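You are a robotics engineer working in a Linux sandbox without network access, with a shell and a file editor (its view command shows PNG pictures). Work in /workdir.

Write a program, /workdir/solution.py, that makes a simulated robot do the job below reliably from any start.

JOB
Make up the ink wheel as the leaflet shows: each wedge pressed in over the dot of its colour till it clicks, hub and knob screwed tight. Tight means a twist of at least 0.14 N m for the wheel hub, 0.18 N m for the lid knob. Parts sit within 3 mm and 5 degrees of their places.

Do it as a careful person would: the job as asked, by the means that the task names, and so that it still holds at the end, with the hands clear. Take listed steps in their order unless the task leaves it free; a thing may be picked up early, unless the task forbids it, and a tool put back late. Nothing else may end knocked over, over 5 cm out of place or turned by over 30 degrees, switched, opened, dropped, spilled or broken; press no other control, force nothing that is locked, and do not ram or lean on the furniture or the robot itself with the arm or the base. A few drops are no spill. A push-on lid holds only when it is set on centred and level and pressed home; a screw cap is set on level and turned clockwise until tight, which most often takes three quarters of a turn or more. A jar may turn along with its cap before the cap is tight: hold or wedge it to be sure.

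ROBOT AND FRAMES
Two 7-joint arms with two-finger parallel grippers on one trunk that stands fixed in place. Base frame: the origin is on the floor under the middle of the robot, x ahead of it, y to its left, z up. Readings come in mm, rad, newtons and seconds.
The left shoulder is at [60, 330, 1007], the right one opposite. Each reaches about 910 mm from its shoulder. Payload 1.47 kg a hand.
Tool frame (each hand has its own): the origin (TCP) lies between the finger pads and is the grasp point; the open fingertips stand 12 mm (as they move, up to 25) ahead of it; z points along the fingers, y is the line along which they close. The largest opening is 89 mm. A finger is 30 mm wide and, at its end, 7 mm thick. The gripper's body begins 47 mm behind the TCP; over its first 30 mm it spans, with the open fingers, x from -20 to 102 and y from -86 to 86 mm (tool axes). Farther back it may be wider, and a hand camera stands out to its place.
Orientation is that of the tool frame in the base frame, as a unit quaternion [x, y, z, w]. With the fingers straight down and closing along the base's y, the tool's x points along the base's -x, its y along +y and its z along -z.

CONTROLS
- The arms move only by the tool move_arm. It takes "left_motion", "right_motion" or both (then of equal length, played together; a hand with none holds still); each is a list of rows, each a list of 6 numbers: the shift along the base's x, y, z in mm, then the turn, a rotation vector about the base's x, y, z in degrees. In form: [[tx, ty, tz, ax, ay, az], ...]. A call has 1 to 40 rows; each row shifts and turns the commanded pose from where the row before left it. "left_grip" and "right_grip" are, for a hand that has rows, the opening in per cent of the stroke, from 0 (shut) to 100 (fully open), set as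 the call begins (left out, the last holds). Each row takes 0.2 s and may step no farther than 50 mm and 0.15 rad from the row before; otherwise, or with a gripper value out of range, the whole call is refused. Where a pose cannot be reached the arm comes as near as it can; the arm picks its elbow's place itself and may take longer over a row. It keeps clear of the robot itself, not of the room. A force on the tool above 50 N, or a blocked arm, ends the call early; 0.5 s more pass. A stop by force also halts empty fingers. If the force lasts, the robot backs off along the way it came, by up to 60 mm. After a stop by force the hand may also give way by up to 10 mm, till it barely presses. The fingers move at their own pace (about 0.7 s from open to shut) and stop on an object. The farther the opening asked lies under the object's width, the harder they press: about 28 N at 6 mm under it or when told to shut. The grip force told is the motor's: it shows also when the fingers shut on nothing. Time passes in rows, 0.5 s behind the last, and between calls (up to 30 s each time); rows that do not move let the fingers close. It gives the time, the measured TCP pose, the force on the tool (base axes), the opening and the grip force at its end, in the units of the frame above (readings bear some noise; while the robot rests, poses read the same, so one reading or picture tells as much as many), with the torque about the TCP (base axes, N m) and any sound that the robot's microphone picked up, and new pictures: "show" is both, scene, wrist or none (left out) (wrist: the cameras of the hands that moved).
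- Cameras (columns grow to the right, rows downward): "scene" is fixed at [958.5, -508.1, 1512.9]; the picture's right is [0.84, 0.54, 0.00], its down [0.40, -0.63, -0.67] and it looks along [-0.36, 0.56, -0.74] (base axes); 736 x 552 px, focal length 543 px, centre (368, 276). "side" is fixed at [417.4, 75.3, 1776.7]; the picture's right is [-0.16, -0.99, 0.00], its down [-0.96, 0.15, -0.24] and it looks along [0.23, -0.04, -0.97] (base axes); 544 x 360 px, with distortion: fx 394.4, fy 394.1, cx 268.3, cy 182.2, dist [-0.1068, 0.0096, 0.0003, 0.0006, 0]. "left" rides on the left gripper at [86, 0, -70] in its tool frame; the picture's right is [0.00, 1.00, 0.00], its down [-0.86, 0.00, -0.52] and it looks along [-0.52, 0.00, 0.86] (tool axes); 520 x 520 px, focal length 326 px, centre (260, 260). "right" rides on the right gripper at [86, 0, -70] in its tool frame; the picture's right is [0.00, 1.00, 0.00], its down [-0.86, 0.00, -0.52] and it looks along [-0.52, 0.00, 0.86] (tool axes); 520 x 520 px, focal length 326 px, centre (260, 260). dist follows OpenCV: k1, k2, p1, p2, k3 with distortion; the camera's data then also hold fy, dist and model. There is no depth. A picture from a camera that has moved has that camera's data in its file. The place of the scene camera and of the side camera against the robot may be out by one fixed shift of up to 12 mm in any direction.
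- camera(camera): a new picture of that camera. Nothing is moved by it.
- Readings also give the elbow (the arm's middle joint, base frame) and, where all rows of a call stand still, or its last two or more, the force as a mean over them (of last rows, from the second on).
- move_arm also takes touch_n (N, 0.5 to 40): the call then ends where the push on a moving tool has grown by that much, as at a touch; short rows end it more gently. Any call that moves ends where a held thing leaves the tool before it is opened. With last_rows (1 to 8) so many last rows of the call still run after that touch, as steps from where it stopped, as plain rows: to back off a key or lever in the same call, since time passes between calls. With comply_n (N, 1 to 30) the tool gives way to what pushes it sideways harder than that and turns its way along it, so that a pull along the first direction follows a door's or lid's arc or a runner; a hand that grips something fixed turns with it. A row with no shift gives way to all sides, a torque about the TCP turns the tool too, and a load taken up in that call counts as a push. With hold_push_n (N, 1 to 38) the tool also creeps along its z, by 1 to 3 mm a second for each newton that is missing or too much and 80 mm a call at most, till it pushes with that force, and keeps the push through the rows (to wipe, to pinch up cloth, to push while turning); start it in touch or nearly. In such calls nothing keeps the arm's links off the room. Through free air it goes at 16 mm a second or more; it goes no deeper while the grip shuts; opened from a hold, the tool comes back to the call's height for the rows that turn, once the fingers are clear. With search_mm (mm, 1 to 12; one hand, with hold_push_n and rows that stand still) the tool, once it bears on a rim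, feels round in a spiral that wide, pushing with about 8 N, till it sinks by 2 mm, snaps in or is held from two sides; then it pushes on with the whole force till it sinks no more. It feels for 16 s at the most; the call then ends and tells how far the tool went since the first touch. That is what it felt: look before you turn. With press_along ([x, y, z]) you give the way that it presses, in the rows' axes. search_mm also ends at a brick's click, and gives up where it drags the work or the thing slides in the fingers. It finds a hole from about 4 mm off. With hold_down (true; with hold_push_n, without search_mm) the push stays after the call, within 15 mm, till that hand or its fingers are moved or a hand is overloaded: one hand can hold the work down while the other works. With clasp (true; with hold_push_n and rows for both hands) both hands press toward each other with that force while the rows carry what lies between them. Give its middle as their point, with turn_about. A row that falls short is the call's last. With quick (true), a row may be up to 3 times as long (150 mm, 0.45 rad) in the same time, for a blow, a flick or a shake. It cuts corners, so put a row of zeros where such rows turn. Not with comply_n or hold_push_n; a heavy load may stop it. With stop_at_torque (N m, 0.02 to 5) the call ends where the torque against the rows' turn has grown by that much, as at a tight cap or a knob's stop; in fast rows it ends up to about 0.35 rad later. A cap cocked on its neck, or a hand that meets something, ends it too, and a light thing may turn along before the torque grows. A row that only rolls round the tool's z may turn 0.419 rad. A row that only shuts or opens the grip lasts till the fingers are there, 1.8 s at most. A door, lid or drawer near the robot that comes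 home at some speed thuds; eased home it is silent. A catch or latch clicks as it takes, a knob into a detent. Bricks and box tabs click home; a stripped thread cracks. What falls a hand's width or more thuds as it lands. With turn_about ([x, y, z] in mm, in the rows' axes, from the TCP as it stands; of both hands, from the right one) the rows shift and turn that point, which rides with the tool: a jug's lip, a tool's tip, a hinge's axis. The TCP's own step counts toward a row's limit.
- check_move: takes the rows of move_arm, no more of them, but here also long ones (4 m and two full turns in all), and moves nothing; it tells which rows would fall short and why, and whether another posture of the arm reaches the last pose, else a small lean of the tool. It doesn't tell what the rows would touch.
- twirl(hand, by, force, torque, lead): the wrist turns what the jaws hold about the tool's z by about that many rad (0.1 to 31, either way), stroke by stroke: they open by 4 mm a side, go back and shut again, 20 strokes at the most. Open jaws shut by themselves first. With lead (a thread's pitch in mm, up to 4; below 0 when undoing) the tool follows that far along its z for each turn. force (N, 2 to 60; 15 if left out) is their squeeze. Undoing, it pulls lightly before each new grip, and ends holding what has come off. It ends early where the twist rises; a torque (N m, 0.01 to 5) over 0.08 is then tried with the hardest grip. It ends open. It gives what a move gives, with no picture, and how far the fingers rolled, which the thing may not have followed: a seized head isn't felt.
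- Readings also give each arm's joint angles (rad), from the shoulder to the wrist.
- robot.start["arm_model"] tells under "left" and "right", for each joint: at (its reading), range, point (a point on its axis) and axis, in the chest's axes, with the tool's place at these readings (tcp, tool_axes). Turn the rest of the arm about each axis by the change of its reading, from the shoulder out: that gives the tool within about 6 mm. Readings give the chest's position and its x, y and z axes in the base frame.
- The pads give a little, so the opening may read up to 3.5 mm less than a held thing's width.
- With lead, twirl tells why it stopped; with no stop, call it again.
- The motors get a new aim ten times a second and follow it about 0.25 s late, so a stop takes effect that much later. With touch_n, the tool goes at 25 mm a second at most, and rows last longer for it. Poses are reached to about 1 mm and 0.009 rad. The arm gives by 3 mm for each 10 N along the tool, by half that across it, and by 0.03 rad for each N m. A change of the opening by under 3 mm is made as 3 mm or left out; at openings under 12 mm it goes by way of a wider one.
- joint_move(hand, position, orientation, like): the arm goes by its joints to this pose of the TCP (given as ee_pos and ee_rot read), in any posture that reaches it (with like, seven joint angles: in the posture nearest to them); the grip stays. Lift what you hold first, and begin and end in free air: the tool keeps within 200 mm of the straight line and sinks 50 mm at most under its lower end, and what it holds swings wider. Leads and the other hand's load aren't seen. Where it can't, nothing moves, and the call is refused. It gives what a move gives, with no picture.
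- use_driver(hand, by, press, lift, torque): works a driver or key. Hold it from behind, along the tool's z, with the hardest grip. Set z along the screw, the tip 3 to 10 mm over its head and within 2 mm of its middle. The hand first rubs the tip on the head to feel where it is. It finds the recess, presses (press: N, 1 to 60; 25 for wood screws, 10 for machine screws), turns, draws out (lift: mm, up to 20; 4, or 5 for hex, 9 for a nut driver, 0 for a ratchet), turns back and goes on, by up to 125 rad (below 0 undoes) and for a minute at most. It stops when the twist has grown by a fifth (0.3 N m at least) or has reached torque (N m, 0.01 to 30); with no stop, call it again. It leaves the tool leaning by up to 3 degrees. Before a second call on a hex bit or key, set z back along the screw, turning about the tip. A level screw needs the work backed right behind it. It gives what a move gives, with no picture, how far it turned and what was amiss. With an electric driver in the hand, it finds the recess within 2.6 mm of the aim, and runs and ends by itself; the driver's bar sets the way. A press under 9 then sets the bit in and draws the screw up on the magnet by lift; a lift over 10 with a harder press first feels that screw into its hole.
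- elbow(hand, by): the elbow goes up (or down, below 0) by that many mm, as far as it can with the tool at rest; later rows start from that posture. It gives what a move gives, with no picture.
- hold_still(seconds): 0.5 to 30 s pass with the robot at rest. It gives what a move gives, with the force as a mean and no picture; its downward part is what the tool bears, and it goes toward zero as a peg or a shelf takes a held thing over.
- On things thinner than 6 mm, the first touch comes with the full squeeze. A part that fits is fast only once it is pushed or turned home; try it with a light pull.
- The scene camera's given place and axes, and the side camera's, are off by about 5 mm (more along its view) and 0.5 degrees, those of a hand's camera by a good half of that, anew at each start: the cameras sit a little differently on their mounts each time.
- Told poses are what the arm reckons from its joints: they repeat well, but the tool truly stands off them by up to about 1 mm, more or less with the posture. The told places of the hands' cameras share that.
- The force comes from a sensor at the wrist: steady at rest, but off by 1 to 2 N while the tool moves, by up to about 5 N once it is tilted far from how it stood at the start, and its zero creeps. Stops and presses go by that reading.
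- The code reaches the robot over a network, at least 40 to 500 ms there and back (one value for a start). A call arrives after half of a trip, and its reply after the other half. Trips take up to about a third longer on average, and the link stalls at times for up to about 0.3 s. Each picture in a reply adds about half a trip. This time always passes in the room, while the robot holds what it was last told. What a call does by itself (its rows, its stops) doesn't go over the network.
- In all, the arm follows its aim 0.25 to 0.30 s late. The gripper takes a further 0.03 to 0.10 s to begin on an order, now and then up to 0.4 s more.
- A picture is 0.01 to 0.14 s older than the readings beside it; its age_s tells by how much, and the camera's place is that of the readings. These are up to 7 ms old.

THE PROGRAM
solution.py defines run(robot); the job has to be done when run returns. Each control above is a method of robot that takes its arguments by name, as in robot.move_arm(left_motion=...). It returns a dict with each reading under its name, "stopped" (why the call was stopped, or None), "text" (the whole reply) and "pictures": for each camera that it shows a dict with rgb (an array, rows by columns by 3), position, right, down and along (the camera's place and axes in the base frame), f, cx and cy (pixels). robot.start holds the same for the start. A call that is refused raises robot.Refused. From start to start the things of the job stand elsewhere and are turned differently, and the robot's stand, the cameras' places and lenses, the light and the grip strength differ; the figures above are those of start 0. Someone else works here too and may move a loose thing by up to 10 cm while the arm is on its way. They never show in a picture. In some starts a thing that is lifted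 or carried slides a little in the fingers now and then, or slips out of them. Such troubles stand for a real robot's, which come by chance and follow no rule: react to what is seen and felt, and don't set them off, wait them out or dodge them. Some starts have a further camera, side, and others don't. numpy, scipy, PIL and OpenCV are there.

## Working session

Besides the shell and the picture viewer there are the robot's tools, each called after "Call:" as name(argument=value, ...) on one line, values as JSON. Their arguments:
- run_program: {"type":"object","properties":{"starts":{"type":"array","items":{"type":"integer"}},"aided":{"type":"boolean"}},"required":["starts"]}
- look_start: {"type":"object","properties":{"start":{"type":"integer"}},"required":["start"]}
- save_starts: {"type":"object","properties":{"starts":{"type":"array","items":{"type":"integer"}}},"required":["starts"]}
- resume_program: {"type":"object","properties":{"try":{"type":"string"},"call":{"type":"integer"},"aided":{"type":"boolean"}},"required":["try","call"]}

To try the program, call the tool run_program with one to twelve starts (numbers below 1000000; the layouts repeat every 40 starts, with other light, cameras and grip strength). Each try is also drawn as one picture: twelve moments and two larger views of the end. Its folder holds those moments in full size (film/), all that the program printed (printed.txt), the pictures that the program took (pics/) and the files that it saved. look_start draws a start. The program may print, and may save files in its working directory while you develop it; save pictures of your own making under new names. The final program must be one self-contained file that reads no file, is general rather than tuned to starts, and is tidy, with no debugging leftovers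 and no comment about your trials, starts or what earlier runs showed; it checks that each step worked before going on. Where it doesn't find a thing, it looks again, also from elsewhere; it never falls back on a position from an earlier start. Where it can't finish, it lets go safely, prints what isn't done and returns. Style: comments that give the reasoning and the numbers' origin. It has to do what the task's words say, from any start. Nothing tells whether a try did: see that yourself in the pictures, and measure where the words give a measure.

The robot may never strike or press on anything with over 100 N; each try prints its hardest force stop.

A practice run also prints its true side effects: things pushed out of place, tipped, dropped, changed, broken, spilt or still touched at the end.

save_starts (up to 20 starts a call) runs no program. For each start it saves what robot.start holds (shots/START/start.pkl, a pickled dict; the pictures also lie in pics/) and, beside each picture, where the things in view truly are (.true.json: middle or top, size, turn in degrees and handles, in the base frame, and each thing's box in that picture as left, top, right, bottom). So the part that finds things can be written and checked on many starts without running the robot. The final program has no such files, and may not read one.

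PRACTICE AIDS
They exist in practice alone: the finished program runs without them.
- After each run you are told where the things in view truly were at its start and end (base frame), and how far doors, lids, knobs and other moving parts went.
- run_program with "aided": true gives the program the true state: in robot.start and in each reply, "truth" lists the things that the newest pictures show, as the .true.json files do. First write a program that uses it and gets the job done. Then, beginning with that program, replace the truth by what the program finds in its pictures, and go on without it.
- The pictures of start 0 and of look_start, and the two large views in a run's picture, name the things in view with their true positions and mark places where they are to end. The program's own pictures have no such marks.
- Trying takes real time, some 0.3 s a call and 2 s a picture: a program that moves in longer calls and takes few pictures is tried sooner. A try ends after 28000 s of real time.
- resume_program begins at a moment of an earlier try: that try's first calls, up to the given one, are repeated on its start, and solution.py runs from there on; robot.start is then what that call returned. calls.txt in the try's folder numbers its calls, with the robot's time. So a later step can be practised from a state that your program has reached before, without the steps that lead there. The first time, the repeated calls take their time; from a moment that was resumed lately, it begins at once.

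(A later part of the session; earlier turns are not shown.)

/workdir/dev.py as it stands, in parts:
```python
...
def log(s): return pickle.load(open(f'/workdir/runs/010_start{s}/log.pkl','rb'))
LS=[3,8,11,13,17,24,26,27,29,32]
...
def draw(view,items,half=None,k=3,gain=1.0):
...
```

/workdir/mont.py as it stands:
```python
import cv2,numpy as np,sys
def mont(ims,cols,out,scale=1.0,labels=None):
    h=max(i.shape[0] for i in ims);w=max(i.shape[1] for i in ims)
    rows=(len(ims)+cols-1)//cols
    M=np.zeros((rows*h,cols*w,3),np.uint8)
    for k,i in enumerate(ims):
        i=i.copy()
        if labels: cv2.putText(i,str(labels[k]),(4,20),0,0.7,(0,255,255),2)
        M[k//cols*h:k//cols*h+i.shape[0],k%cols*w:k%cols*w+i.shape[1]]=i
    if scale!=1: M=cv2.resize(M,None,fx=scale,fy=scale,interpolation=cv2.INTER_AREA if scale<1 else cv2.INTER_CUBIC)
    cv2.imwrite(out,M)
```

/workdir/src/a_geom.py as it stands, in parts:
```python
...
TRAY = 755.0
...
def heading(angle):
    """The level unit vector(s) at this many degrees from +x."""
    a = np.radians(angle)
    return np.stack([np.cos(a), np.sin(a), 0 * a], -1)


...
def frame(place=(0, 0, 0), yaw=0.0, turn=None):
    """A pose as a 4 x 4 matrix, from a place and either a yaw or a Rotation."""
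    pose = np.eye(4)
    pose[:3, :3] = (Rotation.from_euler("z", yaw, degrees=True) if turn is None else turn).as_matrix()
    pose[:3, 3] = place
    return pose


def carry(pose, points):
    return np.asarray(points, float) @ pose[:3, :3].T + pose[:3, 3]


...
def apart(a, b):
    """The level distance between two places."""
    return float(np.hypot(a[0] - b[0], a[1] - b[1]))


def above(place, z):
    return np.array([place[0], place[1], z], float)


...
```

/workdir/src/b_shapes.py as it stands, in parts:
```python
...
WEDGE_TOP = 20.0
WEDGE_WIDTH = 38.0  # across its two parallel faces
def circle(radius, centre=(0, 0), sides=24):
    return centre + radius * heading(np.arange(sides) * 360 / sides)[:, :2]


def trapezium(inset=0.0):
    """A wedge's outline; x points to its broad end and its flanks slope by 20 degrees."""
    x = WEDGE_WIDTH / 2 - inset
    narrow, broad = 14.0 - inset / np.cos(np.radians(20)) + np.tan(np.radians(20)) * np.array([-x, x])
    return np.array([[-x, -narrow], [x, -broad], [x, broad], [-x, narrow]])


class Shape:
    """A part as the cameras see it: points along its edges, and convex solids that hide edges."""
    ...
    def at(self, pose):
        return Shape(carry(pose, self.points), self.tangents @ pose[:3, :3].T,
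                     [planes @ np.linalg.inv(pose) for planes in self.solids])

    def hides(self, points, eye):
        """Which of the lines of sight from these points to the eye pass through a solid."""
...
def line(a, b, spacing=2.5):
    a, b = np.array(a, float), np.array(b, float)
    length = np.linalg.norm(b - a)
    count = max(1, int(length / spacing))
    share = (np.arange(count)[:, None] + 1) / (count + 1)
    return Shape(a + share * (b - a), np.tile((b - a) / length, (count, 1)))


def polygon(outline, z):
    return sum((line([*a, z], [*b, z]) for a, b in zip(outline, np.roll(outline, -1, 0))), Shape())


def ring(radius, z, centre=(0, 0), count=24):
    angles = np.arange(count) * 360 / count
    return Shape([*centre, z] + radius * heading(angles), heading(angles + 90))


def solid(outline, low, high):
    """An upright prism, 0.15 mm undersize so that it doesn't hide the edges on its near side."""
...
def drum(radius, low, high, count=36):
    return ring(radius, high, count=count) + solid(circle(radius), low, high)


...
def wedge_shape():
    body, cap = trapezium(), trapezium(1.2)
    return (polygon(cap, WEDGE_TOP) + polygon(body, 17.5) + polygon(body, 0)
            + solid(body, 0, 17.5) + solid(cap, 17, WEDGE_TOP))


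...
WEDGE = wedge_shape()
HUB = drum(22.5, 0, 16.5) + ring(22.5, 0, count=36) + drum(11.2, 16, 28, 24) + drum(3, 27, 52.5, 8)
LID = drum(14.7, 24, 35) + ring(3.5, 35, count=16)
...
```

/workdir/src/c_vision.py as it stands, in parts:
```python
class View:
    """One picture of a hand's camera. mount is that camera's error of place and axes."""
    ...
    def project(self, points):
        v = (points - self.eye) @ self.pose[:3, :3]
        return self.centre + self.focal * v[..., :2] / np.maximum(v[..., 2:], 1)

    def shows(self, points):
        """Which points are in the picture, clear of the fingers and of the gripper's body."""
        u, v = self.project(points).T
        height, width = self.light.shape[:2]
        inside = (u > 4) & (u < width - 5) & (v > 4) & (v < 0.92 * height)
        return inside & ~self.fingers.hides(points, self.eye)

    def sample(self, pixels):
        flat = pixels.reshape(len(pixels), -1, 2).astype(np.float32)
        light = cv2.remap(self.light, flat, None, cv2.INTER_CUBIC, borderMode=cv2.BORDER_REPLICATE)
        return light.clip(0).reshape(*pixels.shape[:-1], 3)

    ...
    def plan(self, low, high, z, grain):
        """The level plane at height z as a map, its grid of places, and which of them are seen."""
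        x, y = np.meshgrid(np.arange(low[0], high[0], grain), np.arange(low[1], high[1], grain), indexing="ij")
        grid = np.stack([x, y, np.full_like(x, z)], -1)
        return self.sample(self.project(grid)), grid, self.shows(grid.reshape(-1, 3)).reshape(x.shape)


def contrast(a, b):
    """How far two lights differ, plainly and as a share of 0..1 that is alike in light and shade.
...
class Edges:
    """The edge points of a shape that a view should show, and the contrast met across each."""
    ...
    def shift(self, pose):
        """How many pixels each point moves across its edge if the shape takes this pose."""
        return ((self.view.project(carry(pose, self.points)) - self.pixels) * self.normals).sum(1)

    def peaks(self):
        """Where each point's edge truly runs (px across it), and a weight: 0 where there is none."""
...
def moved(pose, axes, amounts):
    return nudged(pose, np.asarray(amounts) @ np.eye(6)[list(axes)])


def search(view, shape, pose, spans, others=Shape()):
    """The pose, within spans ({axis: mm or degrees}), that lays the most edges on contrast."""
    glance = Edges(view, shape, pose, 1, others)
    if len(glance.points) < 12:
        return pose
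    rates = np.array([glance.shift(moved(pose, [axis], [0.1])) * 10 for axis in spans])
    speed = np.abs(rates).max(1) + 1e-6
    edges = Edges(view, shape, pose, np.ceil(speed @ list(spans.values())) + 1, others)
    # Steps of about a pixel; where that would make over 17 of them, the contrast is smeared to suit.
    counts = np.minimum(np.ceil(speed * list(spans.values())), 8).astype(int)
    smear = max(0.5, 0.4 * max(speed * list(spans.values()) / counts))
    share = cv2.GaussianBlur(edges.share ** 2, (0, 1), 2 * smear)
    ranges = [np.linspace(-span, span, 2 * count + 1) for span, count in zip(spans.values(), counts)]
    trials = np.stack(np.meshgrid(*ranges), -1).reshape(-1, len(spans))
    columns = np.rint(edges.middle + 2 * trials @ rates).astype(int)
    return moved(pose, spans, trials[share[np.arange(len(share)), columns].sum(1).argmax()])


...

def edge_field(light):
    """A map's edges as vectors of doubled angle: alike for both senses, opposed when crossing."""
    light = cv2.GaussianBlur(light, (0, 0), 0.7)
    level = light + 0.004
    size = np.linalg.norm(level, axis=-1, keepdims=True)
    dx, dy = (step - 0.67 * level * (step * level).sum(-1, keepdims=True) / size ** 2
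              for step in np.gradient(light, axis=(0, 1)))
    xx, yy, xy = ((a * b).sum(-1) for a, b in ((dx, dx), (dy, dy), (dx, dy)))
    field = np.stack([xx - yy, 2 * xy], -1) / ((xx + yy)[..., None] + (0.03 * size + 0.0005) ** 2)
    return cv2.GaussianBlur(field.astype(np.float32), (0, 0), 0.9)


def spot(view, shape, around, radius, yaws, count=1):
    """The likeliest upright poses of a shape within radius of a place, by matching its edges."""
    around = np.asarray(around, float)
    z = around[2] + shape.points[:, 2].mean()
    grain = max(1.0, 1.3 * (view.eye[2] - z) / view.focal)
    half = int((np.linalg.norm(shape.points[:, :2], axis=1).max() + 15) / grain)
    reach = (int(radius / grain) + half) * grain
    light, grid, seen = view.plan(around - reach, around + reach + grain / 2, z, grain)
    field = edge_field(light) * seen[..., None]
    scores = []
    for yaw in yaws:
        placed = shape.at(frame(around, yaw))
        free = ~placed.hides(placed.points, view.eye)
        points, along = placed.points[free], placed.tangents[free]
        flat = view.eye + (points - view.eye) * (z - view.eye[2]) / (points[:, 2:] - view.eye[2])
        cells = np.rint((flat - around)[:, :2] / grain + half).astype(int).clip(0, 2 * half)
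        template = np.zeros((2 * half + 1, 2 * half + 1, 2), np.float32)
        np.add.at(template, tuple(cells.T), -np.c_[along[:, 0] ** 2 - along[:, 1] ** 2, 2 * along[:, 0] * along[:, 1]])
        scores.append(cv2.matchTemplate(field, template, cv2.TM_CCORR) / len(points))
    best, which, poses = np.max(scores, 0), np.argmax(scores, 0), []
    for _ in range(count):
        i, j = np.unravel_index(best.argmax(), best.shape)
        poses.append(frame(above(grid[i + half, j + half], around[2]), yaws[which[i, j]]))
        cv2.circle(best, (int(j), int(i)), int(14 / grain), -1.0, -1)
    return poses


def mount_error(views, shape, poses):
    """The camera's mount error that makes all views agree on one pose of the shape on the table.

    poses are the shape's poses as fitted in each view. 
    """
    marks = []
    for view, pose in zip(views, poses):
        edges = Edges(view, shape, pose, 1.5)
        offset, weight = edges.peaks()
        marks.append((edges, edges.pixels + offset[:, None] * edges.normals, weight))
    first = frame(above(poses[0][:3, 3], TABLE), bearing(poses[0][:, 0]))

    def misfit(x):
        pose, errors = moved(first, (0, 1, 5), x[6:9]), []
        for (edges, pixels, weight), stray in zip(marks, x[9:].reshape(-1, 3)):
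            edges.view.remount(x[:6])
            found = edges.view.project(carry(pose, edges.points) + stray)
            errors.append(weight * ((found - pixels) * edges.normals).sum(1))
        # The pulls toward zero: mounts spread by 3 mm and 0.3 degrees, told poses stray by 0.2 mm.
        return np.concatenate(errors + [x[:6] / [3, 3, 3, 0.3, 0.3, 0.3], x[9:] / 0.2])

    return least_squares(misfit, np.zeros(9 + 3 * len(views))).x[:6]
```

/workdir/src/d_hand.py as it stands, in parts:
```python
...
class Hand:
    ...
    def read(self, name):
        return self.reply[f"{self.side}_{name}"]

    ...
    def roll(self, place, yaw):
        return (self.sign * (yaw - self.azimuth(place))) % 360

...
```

View /workdir/v/t1.png

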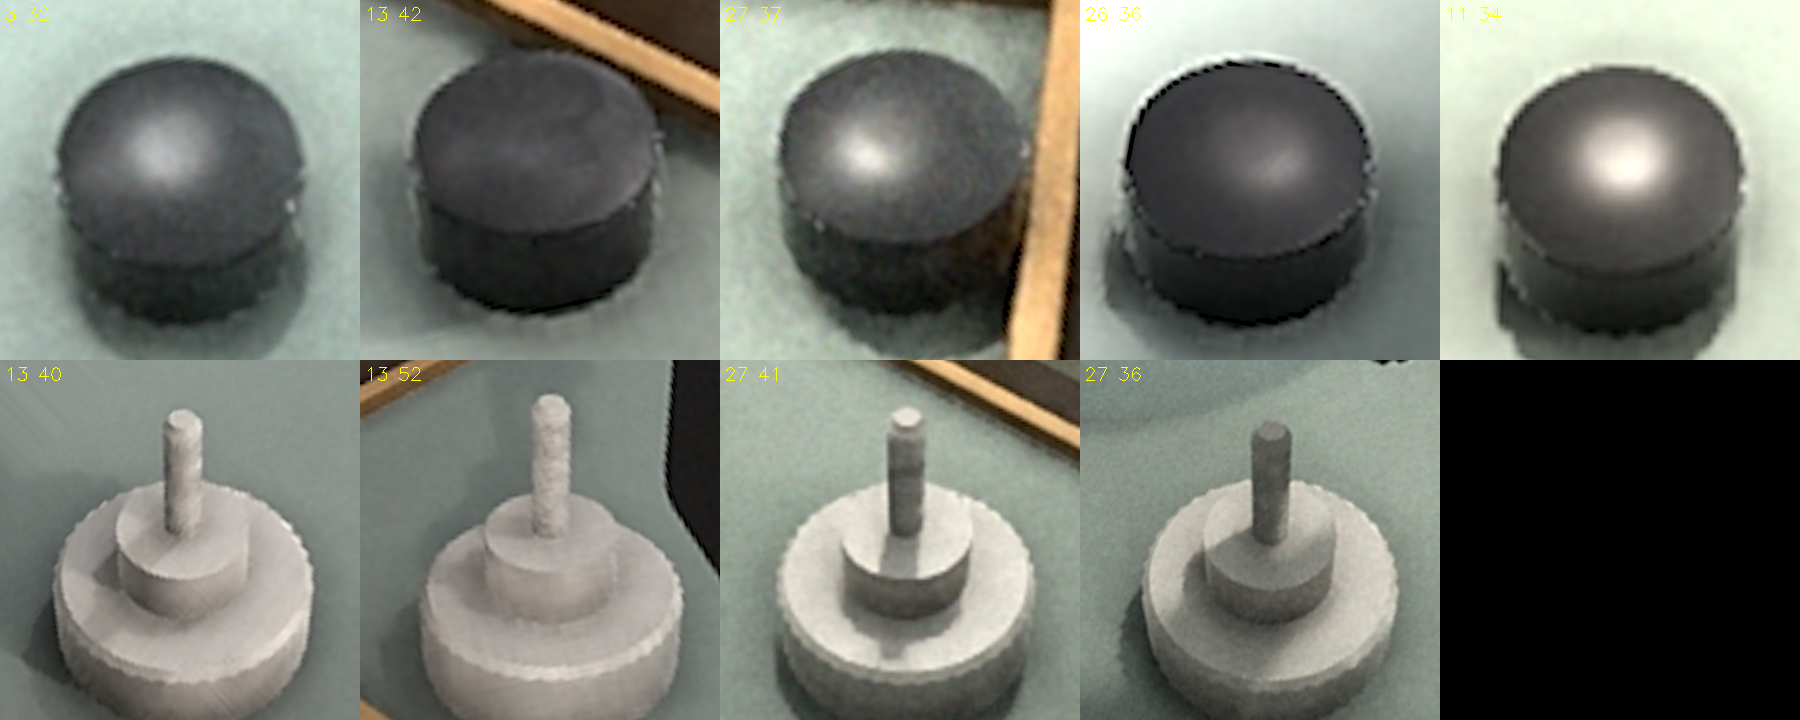

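```bash
cd /workdir; python3 - <<'E'
s=open('src/c_vision.py').read()
a=s.index('def search('); b=s.index('def edge_field')
s=s[:a]+'''def rates_of(found, pose, axes):
    """Pixels that each edge point moves per mm or degree, a column for each axis."""
    return np.transpose([np.concatenate([edges.shift(moved(pose, [axis], [0.1])) for edges in found])
                         for axis in axes]) * 10


def search(views, shape, pose, spans, others):
    """The pose, within spans of the one given, that lays the most edges on contrast."""
    rates = rates_of([Edges(view, shape, pose, 1, others) for view in views], pose, spans)
    if len(rates) < 12:
        return pose
    travel = np.abs(rates).max(0) * list(spans.values()) + 1e-6
    share = np.concatenate([Edges(view, shape, pose, np.ceil(travel.sum()) + 1, others).share for view in views])
    # Steps of about a pixel; where that would make over 17 of them, the contrast is smeared to suit.
    counts = np.minimum(np.ceil(travel), 8).astype(int)
    share = cv2.GaussianBlur(share ** 2, (0, 1), max(1, 0.8 * max(travel / counts)))
    ranges = [np.linspace(-span, span, 2 * count + 1) for span, count in zip(spans.values(), counts)]
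    trials = np.stack(np.meshgrid(*ranges), -1).reshape(-1, len(spans))
    columns = np.rint(share.shape[1] // 2 + 2 * trials @ rates.T).astype(int)
    return moved(pose, spans, trials[share[np.arange(len(share)), columns].sum(1).argmax()])


def fit(views, shape, pose, spans, others=Shape()):
    """A shape's pose and how well it agrees with the views (0..1).

    spans tells how far from the pose given to seek: {axis: mm or degrees}, where the axes 0 to 2
    are shifts and 3 to 5 are turns, all in the shape's own frame.
    """
    middle = frame(shape.points.mean(0))
    shape, pose, axes = shape.at(np.linalg.inv(middle)), pose @ middle, list(spans)
    for scale in (1, 0.4):
        for first in range(0, len(axes), 3):
            pose = search(views, shape, pose, {axis: scale * spans[axis] for axis in axes[first:first + 3]}, others)
    for reach in (2, 1.5, 1.5):
        found = [Edges(view, shape, pose, reach, others) for view in views]
        offset, weight = np.concatenate([edges.peaks() for edges in found], 1)
        if np.count_nonzero(weight) < 12:
            return pose @ np.linalg.inv(middle), 0.0
        rates, amounts = rates_of(found, pose, axes), np.zeros(len(axes))
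        for _ in range(6):
            # Cauchy weights: an edge that is 0.5 px off counts half.
            pull = rates.T * weight ** 2 / (1 + ((rates @ amounts - offset) / 0.5) ** 2)
            amounts = np.linalg.solve(pull @ rates + 0.01 * np.eye(len(axes)), pull @ offset)
        pose = moved(pose, axes, amounts)
    return pose @ np.linalg.inv(middle), float(np.mean(weight * (np.abs(rates @ amounts - offset) < 0.8)))


'''+s[b:]
open('src/c_vision.py','w').write(s)
E
cat > t5.py <<'E'
exec(open('dev.py').read())
np.set_printoptions(suppress=True,linewidth=200,precision=2)
def data(n):
    D=[]
    for s in LS:
        L=log(s); m=np.load(f'v/mount{s}.npy'); vs=[]; last=[t for l in L if l[0]==n for t in l[5] if t['name']==n]
        if not last: continue
        for l in L:
            t=[t for t in l[5] if t['name']==n]
            if l[1]!='right' or l[0]=='survey' or not t or t[0]['centre']!=last[0]['centre']: continue
            v=View(l[2],l[3],l[4],m); c=np.array(t[0]['centre'])
            if v.shows(c+np.array([[0,0,0],[20,0,0],[-20,0,0],[0,20,0],[0,-20,0]])).all() and np.linalg.norm(c-v.eye)<230: vs.append(v)
        if vs: D.append([vs,frame(above(last[0]['centre'],last[0]['foot_top_z'][0]))])
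    return D
def tune(D,make,x,axes,its=5):
    x=np.array(x,float)
    for it in range(its):
        S=make(x); A=[];B=[];Wt=[];Q=[]
        for d in D:
            d[1],q=fit(d[0],S,d[1],{a:(2 if it==0 else .6) for a in axes}); Q.append(q)
        for n,(vs,p) in enumerate(D):
            for v in vs:
                e=Edges(v,S,p,2); o,w=e.peaks()
                idx=[np.argmin(np.abs(S.points-q).sum(1)) for q in e.points]
                J=np.zeros((len(o),len(x)+len(axes)*len(D)))
                for k in range(len(x)):
                    y=x.copy(); y[k]+=1e-3; J[:,k]=((v.project(carry(p,make(y).points[idx]))-e.pixels)*e.normals).sum(1)*1e3
                J[:,len(x)+len(axes)*n:][:,:len(axes)]=rates_of([e],p,axes); A.append(J);B.append(o);Wt.append(w)
        A,B,Wt=map(np.concatenate,(A,B,Wt)); a=np.zeros(A.shape[1])
        for _ in range(10):
            P=A.T*Wt**2/(1+((A@a-B)/.7)**2); a=np.linalg.solve(P@A+.5*np.eye(len(a)),P@B)
        x+=a[:len(x)]
    print(x,np.mean(Q).round(3),len(D),sum(len(d[0]) for d in D)); return make(x)
if __name__=='__main__':
    ims=[]
    for n,make,x in (('lid knob',lambda x:ring(x[0],x[1],count=36)+ring(x[2],x[3],count=36)+solid(circle(x[0]),0,x[1]),[13.3,15,13.3,0]),
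      ('wheel hub',lambda x:ring(x[0],x[1],count=36)+ring(x[2],x[3],count=36)+solid(circle(x[0]),0,x[1])+drum(x[4],15,x[5],24)+ring(x[6],x[7],count=8)+solid(circle(2.9),27,51),[21.8,15,21.8,0,11,28,2.2,52.5]),
      ('wheel lid',lambda x:drum(x[0],24,x[1])+ring(x[2],x[1],count=16)+ring(x[3],x[4],count=48)+ring(x[0],x[5],count=36),[14.7,35,3.6,71.5,0,25])):
        D=data(n); S=tune(D,make,x,(0,1))
        print([round((fit(vs[-1:] if 0 else vs,S,p,{0:1,1:1,2:3})[0]-p)[2,3],1) for vs,p in D])
        for vs,p in D[:2]:
            for v in vs[:2]: ims.append(draw(v,[(S,p)],55,4,2 if n=='lid knob' else 1) if n!='wheel lid' else draw(v,[(S,p)],220,1))
    mont(ims,4,'v/t1.png')
E
python3 t5.py
```

```text
[13.52 14.22 13.66  0.13] 0.529 10 18
[np.float64(-0.5), np.float64(-0.6), np.float64(0.1), np.float64(1.2), np.float64(0.5), np.float64(-0.1), np.float64(-0.4), np.float64(-0.3), np.float64(0.4), np.float64(1.2)]
[22.45 14.46 22.49  0.68 11.05 27.6   1.97 52.63] 0.65 10 15
[np.float64(-0.8), np.float64(-0.0), np.float64(-0.2), np.float64(0.0), np.float64(0.1), np.float64(-0.2), np.float64(0.4), np.float64(0.2), np.float64(-0.2), np.float64(-0.4)]
[14.52 36.4   3.74 71.85 -0.15 23.2 ] 0.466 10 10
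[np.float64(-0.8), np.float64(0.4), np.float64(-0.4), np.float64(0.0), np.float64(-0.0), np.float64(-0.9), np.float64(-0.2), np.float64(0.3), np.float64(0.0), np.float64(0.3)]
```

View /workdir/v/t1.png

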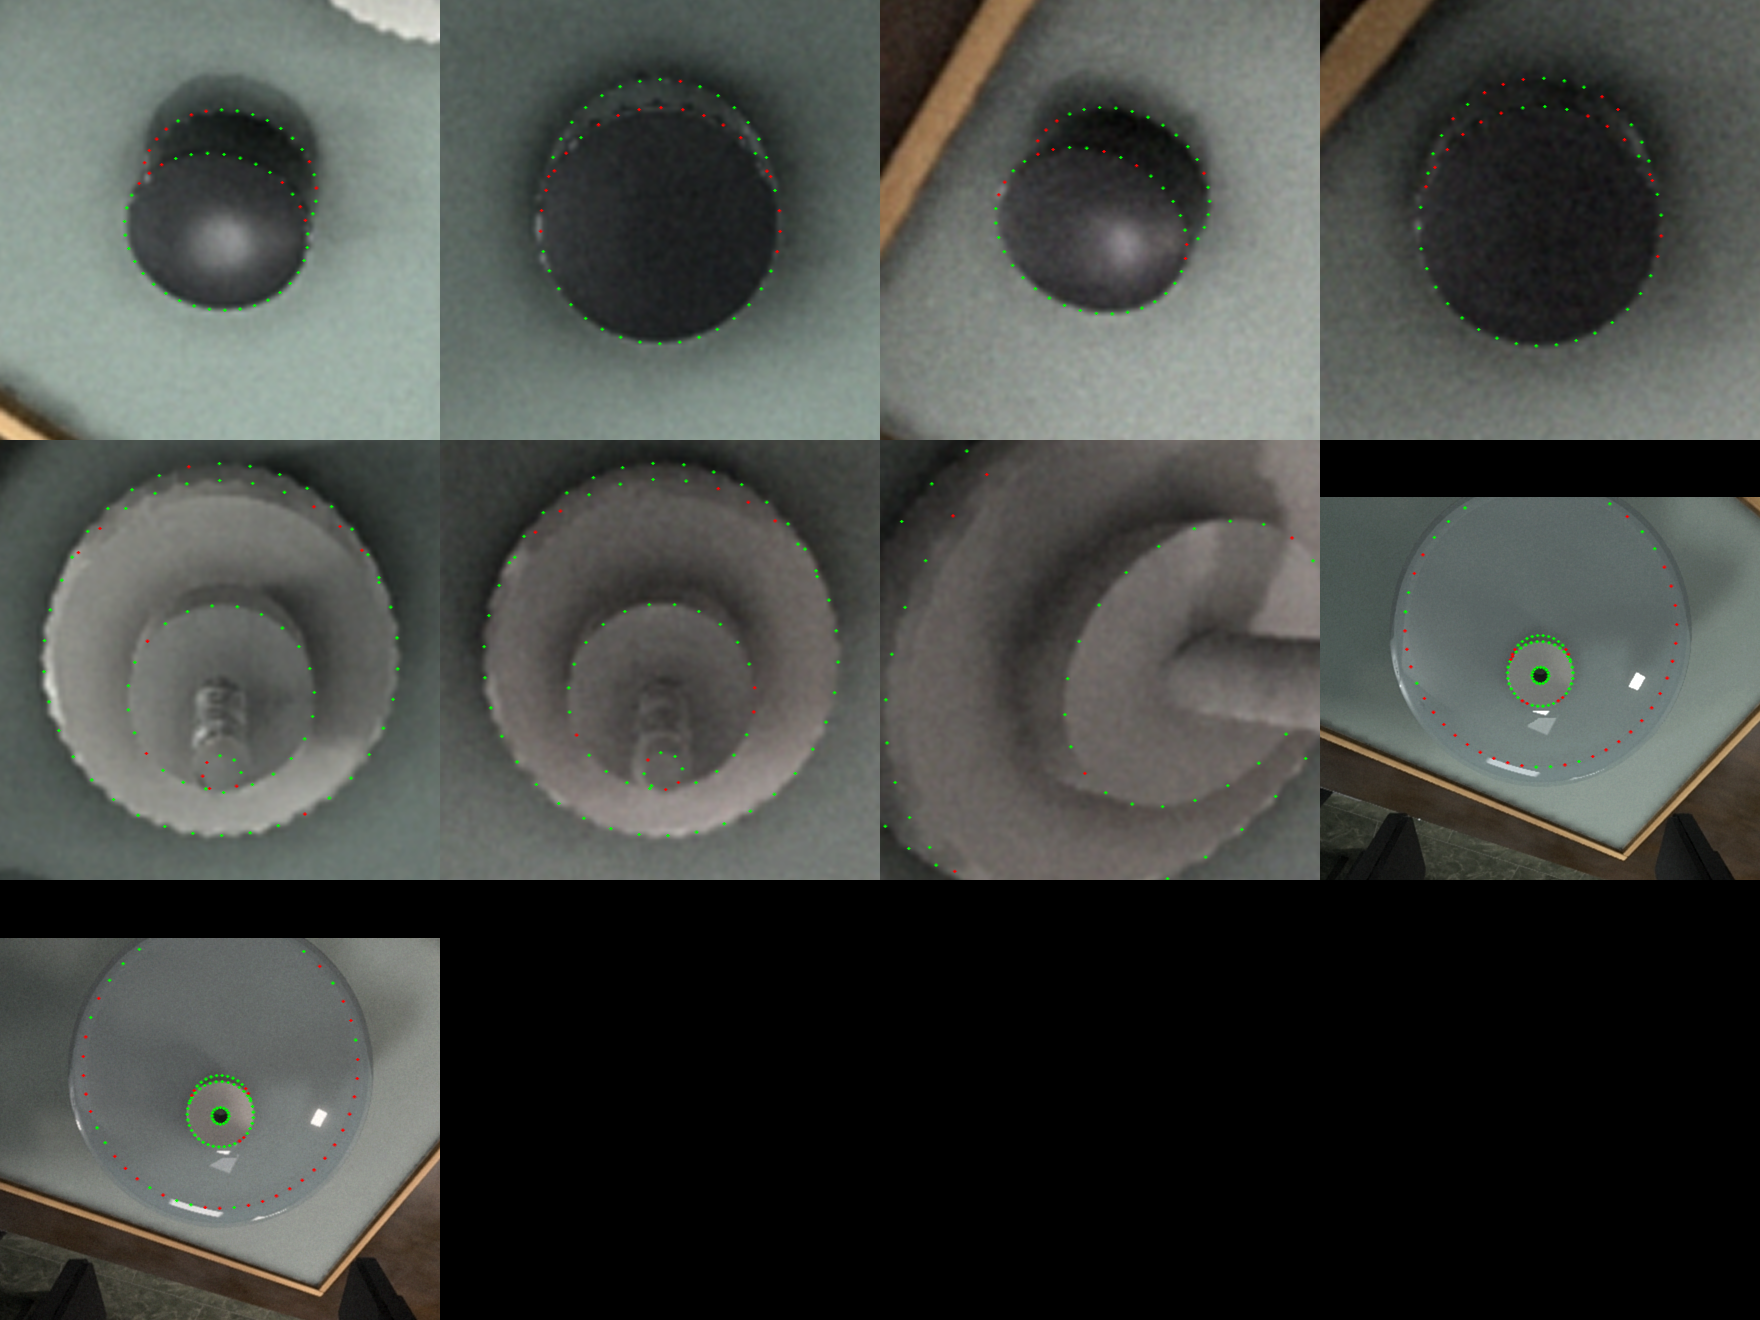

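```bash
cd /workdir; cat > t6.py <<'E'
exec(open('t5.py').read().split("if __name__")[0])
D=[]
for r in ('012_start1','014_start6','014_start12'):
    L=pickle.load(open(f'runs/{r}/log.pkl','rb'))
    for l in [l for l in L if l[0].startswith('wedge') or l[0]=='cal'][:14]:
        m=L[-1][6]; v=View(l[2],l[3],l[4],m)
        for t in l[5]:
            if t['name']=='ink wedge' and t['foot_top_z']==[755,775]:
                c=np.array(t['centre'])
                if v.shows(c+np.array([[0,0,0],[30,0,0],[-30,0,0],[0,30,0],[0,-30,0]])).all() and np.linalg.norm(c-v.eye)<200:
                    p=spot(v,WEDGE,above(c,755),12,np.arange(0,360,6))[0]; p,q=fit([v],WEDGE,p,{0:2,1:2,5:5})
                    if q>.4: D.append([[v],p])
def trap(a,b,n,w): return np.array([[-a,-n],[b,-w],[b,w],[-a,n]])
def poly(o,z,cnt=(15,15,15,5)): 
    return sum((line([*a,z],[*b,z],np.linalg.norm(a-b)/(c+.5)) for a,b,c in zip(o,np.roll(o,-1,0),cnt)),Shape())
def make(x):
    body=trap(x[0],x[0],x[1],x[2]); cap=trap(x[3],x[4],x[5],x[6])
    return poly(cap,x[7])+poly(body,x[8])+poly(body,x[9])+solid(body,x[9],x[8])+solid(cap,17,x[7])
print(trapezium(),trapezium(1.2))
S=tune(D,make,[19,7.08,20.9,17.8,17.8,6.24,19.2,20,17.5,0],(0,1,5),4)
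print([round(float((fit(vs,S,p,{0:1,1:1,2:3})[0]-p)[2,3]),1) for vs,p in D])
E
python3 t6.py
```

```text
[[-19.    -7.08]
 [ 19.   -20.92]
 [ 19.    20.92]
 [-19.     7.08]] [[-17.8   -6.24]
 [ 17.8  -19.2 ]
 [ 17.8   19.2 ]
 [-17.8    6.24]]
[18.74  7.11 20.75 18.38 18.4   6.25 19.71 19.44 16.72  0.48] 0.632 22 22
[-0.6, -0.4, 0.0, -1.2, 0.3, 1.8, 0.1, 0.4, 1.5, -0.9, -0.4, 1.2, -0.6, 0.7, 0.1, 1.0, 1.2, 2.3, 1.0, 0.2, 1.6, 0.0]
```

```bash
cd /workdir; python3 - <<'E'
s=open('src/b_shapes.py').read()
s=s.replace('''    body, cap = trapezium(), trapezium(1.2)
    return (polygon(cap, WEDGE_TOP) + polygon(body, 17.5) + polygon(body, 0)
            + solid(body, 0, 17.5) + solid(cap, 17, WEDGE_TOP))
''','''    body, cap = trapezium(0.15), trapezium(0.6)
    return (polygon(cap, 19.5) + polygon(body, 16.8) + polygon(body, 0.4)
            + solid(body, 0.4, 16.8) + solid(cap, 16, 19.5))
''')
a=s.index('HUB = drum')
s=s[:a]+'''HUB = (drum(22.5, 0.6, 14.5) + ring(22.5, 0.6, count=36) + drum(11.05, 14, 27.6, 24)
       + ring(2, 52.5, count=8) + solid(circle(3), 27, 51))
LID = drum(14.7, 23, 35) + ring(14.7, 23) + ring(3.75, 35, count=16) + ring(72, 20, count=36)
KNOB = drum(13.6, 0, 14.3) + ring(13.6, 0, count=36)
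'''
open('src/b_shapes.py','w').write(s)
s=open('src/c_vision.py').read()
a=s.index('def spot('); b=s.index('def mount_error')
s=s[:a]+'''def summits(score, count, spacing):
    """The cells of a map's highest values, at least spacing cells apart."""
    score, cells = score.astype(np.float32), []
    for _ in range(count):
        i, j = np.unravel_index(score.argmax(), score.shape)
        cells.append((i, j))
        cv2.circle(score, (int(j), int(i)), int(spacing), -1.0, -1)
    return cells


def spot(view, shape, around, radius, stances, count=1):
    """The likeliest poses of a shape within radius of a place, found by matching its edges.

    stances are the poses to try, told from a point on the ground under the shape.
    """
    around = np.asarray(around, float)
    z = around[2] + shape.points[:, 2].mean()
    grain = max(1.0, 1.3 * (view.eye[2] - z) / view.focal)
    half = int((np.linalg.norm(shape.points, axis=1).max() + 15) / grain)
    reach = (int(radius / grain) + half) * grain
    light, grid, seen = view.plan(around - reach, around + reach + grain / 2, z, grain)
    field = edge_field(light) * seen[..., None]
    scores = []
    for stance in stances:
        placed = shape.at(frame(around) @ stance)
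        free = ~placed.hides(placed.points, view.eye)
        start, end = (view.onto(points[free], z) for points in (placed.points, placed.points + placed.tangents))
        cells = np.rint((start - around)[:, :2] / grain + half).astype(int).clip(0, 2 * half)
        doubled = 2 * np.arctan2(*(end - start).T[1::-1])
        template = np.zeros((2 * half + 1, 2 * half + 1, 2), np.float32)
        np.add.at(template, tuple(cells.T), -np.c_[np.cos(doubled), np.sin(doubled)])
        scores.append(cv2.matchTemplate(field, template, cv2.TM_CCORR) / len(cells))
    which = np.argmax(scores, 0)
    return [frame(above(grid[i + half, j + half], around[2])) @ stances[which[i, j]]
            for i, j in summits(np.max(scores, 0), count, 20 / grain)]


def tone(light):
    """Colour as ln(red / green), ln(blue / green) and, with less weight, ln(brightness)."""
    log = np.log(light + 0.002)
    return np.stack([log[..., 0] - log[..., 1], log[..., 2] - log[..., 1], 0.4 * log.mean(-1)], -1)


def patches(view, colour, around, radius, z, count):
    """Places at height z where a patch of this tone stands out from nearly all its surround."""
    around, grain = np.asarray(around, float), 2.0
    light, grid, seen = view.plan(around - radius - 34, around + radius + 34, z, grain)
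    tones = cv2.GaussianBlur(tone(light), (0, 0), 1.5)
    # 34 mm is beyond the outline of any patch sought, seen from its middle.
    shifts = np.rint(34 / grain * heading(np.arange(0, 360, 45.0))[:, :2]).astype(int)
    steps = np.sort([np.linalg.norm(tones - np.roll(tones, shift, (0, 1)), axis=-1) for shift in shifts], 0)[1]
    score = np.exp(-((tones - colour) ** 2).sum(-1) / 0.4) * steps / (steps + 0.3) * seen
    score = cv2.GaussianBlur(score, (0, 0), 2.5) * (np.abs(grid - around)[..., :2].max(-1) <= radius)
    return [grid[cell] for cell in summits(score, count, 25 / grain) if score[cell] > 0.1]


'''+s[b:]
s=s.replace('''    def shows(self''','''    def onto(self, points, z):
        """Where the lines of sight through these points meet the level plane at height z."""
        return self.eye + (points - self.eye) * (z - self.eye[2]) / (points[..., 2:] - self.eye[2])

    def shows(self''')
open('src/c_vision.py','w').write(s)
E
cat > src/d_parts.py <<'E'
# Tones of the inks in the order of their dots, clockwise; measured on wedges in daylight and shade.
INKS = {"red": (2.09, -0.19, -1.35), "orange": (1.27, -1.56, -1.2), "yellow": (0.35, -2.36, -0.95),
        "green": (-1.2, -1.18, -1.35), "teal": (-1.71, 0.02, -1.2), "blue": (-0.66, 1.24, -1.25),
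        "purple": (0.7, 1.33, -1.25), "pink": (1.03, 0.35, -0.8), "brown": (0.62, -0.48, -1.45)}
LEAFLET = ("yellow", "orange", "red", "blue", "teal", "green", "brown", "pink", "purple")
WHITE, BLACK = (0.05, -0.1, -0.7), (-0.05, 0.0, -1.8)


class Part:
    """A loose part. It is pinched along its x, width apart, with the fingertips at height tip."""

    def __init__(self, name, shape, colour, face, radius, top, width, tip, index=None):
        self.name, self.shape, self.colour, self.face = name, shape, np.array(colour), face.points
        self.radius, self.top, self.width, self.tip, self.index = radius, top, width, tip, index
        self.round = index is None
        self.upright = [frame(yaw=yaw) for yaw in ([0] if self.round else range(0, 360, 8))]
        self.place = None  # where it was last seen
        self.home = None   # a flat, free place within reach to put it down on

    def cover(self, view, pose):
        """The share of the part's face that has its colour, were it at this pose."""
        points = carry(pose, self.face)
        near = np.linalg.norm(tone(view.sample(view.project(points))) - self.colour, axis=1) < 0.65
        return float(np.mean(near & view.shows(points)))

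    def sightings(self, view, around, radius, count):
        """Likely places of the part in a view, as (score, pose), the best first."""
        z = TRAY + self.face[:, 2].mean()
        places = [above(place, TRAY) for place in patches(view, self.colour, around, radius, z, count)]
        if self.round:
            # White on the grey trays is a poor patch, but a circle is quickly matched everywhere.
            places += [pose[:3, 3] for pose in spot(view, self.shape, above(around, TRAY), radius, self.upright, count)]
        found = []
        for place in places:
            pose = spot(view, self.shape, place, 18, self.upright)[0]
            pose, agreement = fit([view], self.shape, pose, {0: 2, 1: 2, 2: 6} if self.round else {0: 2, 1: 2, 5: 5, 2: 6})
            found.append((agreement * self.cover(view, pose) ** 2, pose))
        return sorted(found, key=lambda sighting: -sighting[0])


def all_parts():
    face = polygon(trapezium(3), 19) + polygon(trapezium(8), 19)
    parts = {name: Part(f"{name} wedge", WEDGE, colour, face, 28, WEDGE_TOP, WEDGE_WIDTH, 11, index)
             for index, (name, colour) in enumerate(INKS.items())}
    parts["hub"] = Part("wheel hub", HUB, WHITE, ring(18, 16) + ring(7, 27), 23, 52.5, 21.6, 19.5)
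    parts["lid"] = Part("lid", LID, WHITE, ring(11, 35) + ring(7, 35), 72, 35, 29.6, 25)
    parts["knob"] = Part("lid knob", KNOB, BLACK, ring(10, 14) + ring(7, 10), 14, 18, 27.3, 6)
    return parts
E
git mv 2>/dev/null; mv src/d_hand.py src/e_hand.py
cat > t7.py <<'E'
exec(open('dev.py').read())
P=all_parts(); names={'hub':'wheel hub','lid':'wheel lid','knob':'lid knob'}
for s in LS:
    L=log(s); out=[]; t0=time.time()
    W=[t for t in L[0][5] if t['name']=='ink wedge']
    for n,p in P.items():
        l=L[1] if p.round else L[0]; v=View(l[2],l[3],l[4],np.zeros(6))
        t=[t for t in l[5] if t['name']==names[n]] if p.round else [W[p.index]]
        S=p.sightings(v,[620,l[3][1,3],755],260,3)
        if not t: out.append('%s:unseen/%.2f'%(n,max([0]+[q for q,_ in S]))); continue
        c=t[0]['centre']; vis=v.shows(np.array([c]))[0]
        out.append('%s%s:%.2f/%.2f'%(n[:3],'' if vis else '(hid)',max([0]+[q for q,o in S if apart(o[:3,3],c)<16]),max([0]+[q for q,o in S if apart(o[:3,3],c)>=16])))
    print(s,*out,'%.1fs'%(time.time()-t0))
E
python3 t7.py
```

```text
3 red:0.81/0.00 ora:0.56/0.00 yel:0.70/0.00 gre:0.53/0.00 tea:0.54/0.00 blu:0.64/0.00 pur:0.62/0.00 pin:0.67/0.00 bro:0.44/0.33 hub:0.63/0.21 lid:0.62/0.25 kno:0.61/0.34 7.6s
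8 red:0.71/0.00 ora:0.83/0.00 yel:0.55/0.00 gre:0.55/0.00 tea:0.62/0.00 blu:0.61/0.00 pur:0.63/0.00 pin:0.65/0.00 bro:0.67/0.34 hub:0.69/0.22 lid:0.62/0.23 kno:0.60/0.32 7.4s
11 red:0.69/0.00 ora:0.61/0.00 yel:0.57/0.00 gre:0.63/0.00 tea:0.51/0.00 blu:0.47/0.00 pur:0.65/0.00 pin:0.65/0.00 bro:0.53/0.31 hub:0.71/0.21 lid:0.65/0.25 kno:0.45/0.28 7.7s
13 red:0.61/0.02 ora:0.65/0.02 yel:0.61/0.00 gre:0.23/0.01 tea:0.59/0.00 blu:0.76/0.00 pur:0.54/0.24 pin:0.56/0.01 bro:0.57/0.25 hub:0.42/0.22 lid:0.76/0.24 kno:0.56/0.31 7.7s
17 red:0.65/0.00 ora:0.67/0.00 yel:0.77/0.00 gre:0.53/0.00 tea:0.65/0.00 blu:0.71/0.00 pur:0.55/0.03 pin:0.62/0.00 bro:0.62/0.28 hub:0.69/0.23 lid:0.69/0.20 kno:0.61/0.30 7.3s
24 red:0.18/0.01 ora:0.49/0.00 yel:0.62/0.01 gre:0.46/0.01 tea:0.65/0.00 blu:0.59/0.00 pur:0.52/0.19 pin:0.00/0.03 bro:0.63/0.24 hub:0.55/0.13 lid:0.57/0.26 kno(hid):0.00/0.21 7.2s
26 red:0.54/0.01 ora:0.69/0.01 yel(hid):0.00/0.00 gre:0.48/0.00 tea:0.40/0.00 blu:0.58/0.00 pur:0.55/0.10 pin:0.53/0.03 bro:0.53/0.40 hub:0.58/0.16 lid:0.65/0.22 kno:0.30/0.26 6.5s
27 red:0.72/0.00 ora:0.67/0.00 yel:0.62/0.00 gre:0.54/0.00 tea:0.53/0.00 blu:0.68/0.00 pur:0.58/0.02 pin:0.65/0.00 bro:0.63/0.26 hub:0.71/0.23 lid:0.64/0.28 kno:0.57/0.33 5.4s
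29 red:0.81/0.00 ora:0.69/0.01 yel:0.70/0.01 gre:0.42/0.00 tea:0.59/0.00 blu:0.64/0.00 pur:0.57/0.12 pin:0.59/0.00 bro:0.53/0.37 hub:0.74/0.22 lid:0.71/0.28 kno:0.45/0.34 6.1s
32 red:0.75/0.00 ora:0.68/0.00 yel:0.56/0.00 gre:0.69/0.00 tea:0.67/0.00 blu:0.66/0.00 pur:0.69/0.00 pin:0.56/0.00 bro:0.64/0.10 hub:0.80/0.19 lid:0.63/0.31 kno:0.61/0.16 5.4s
```

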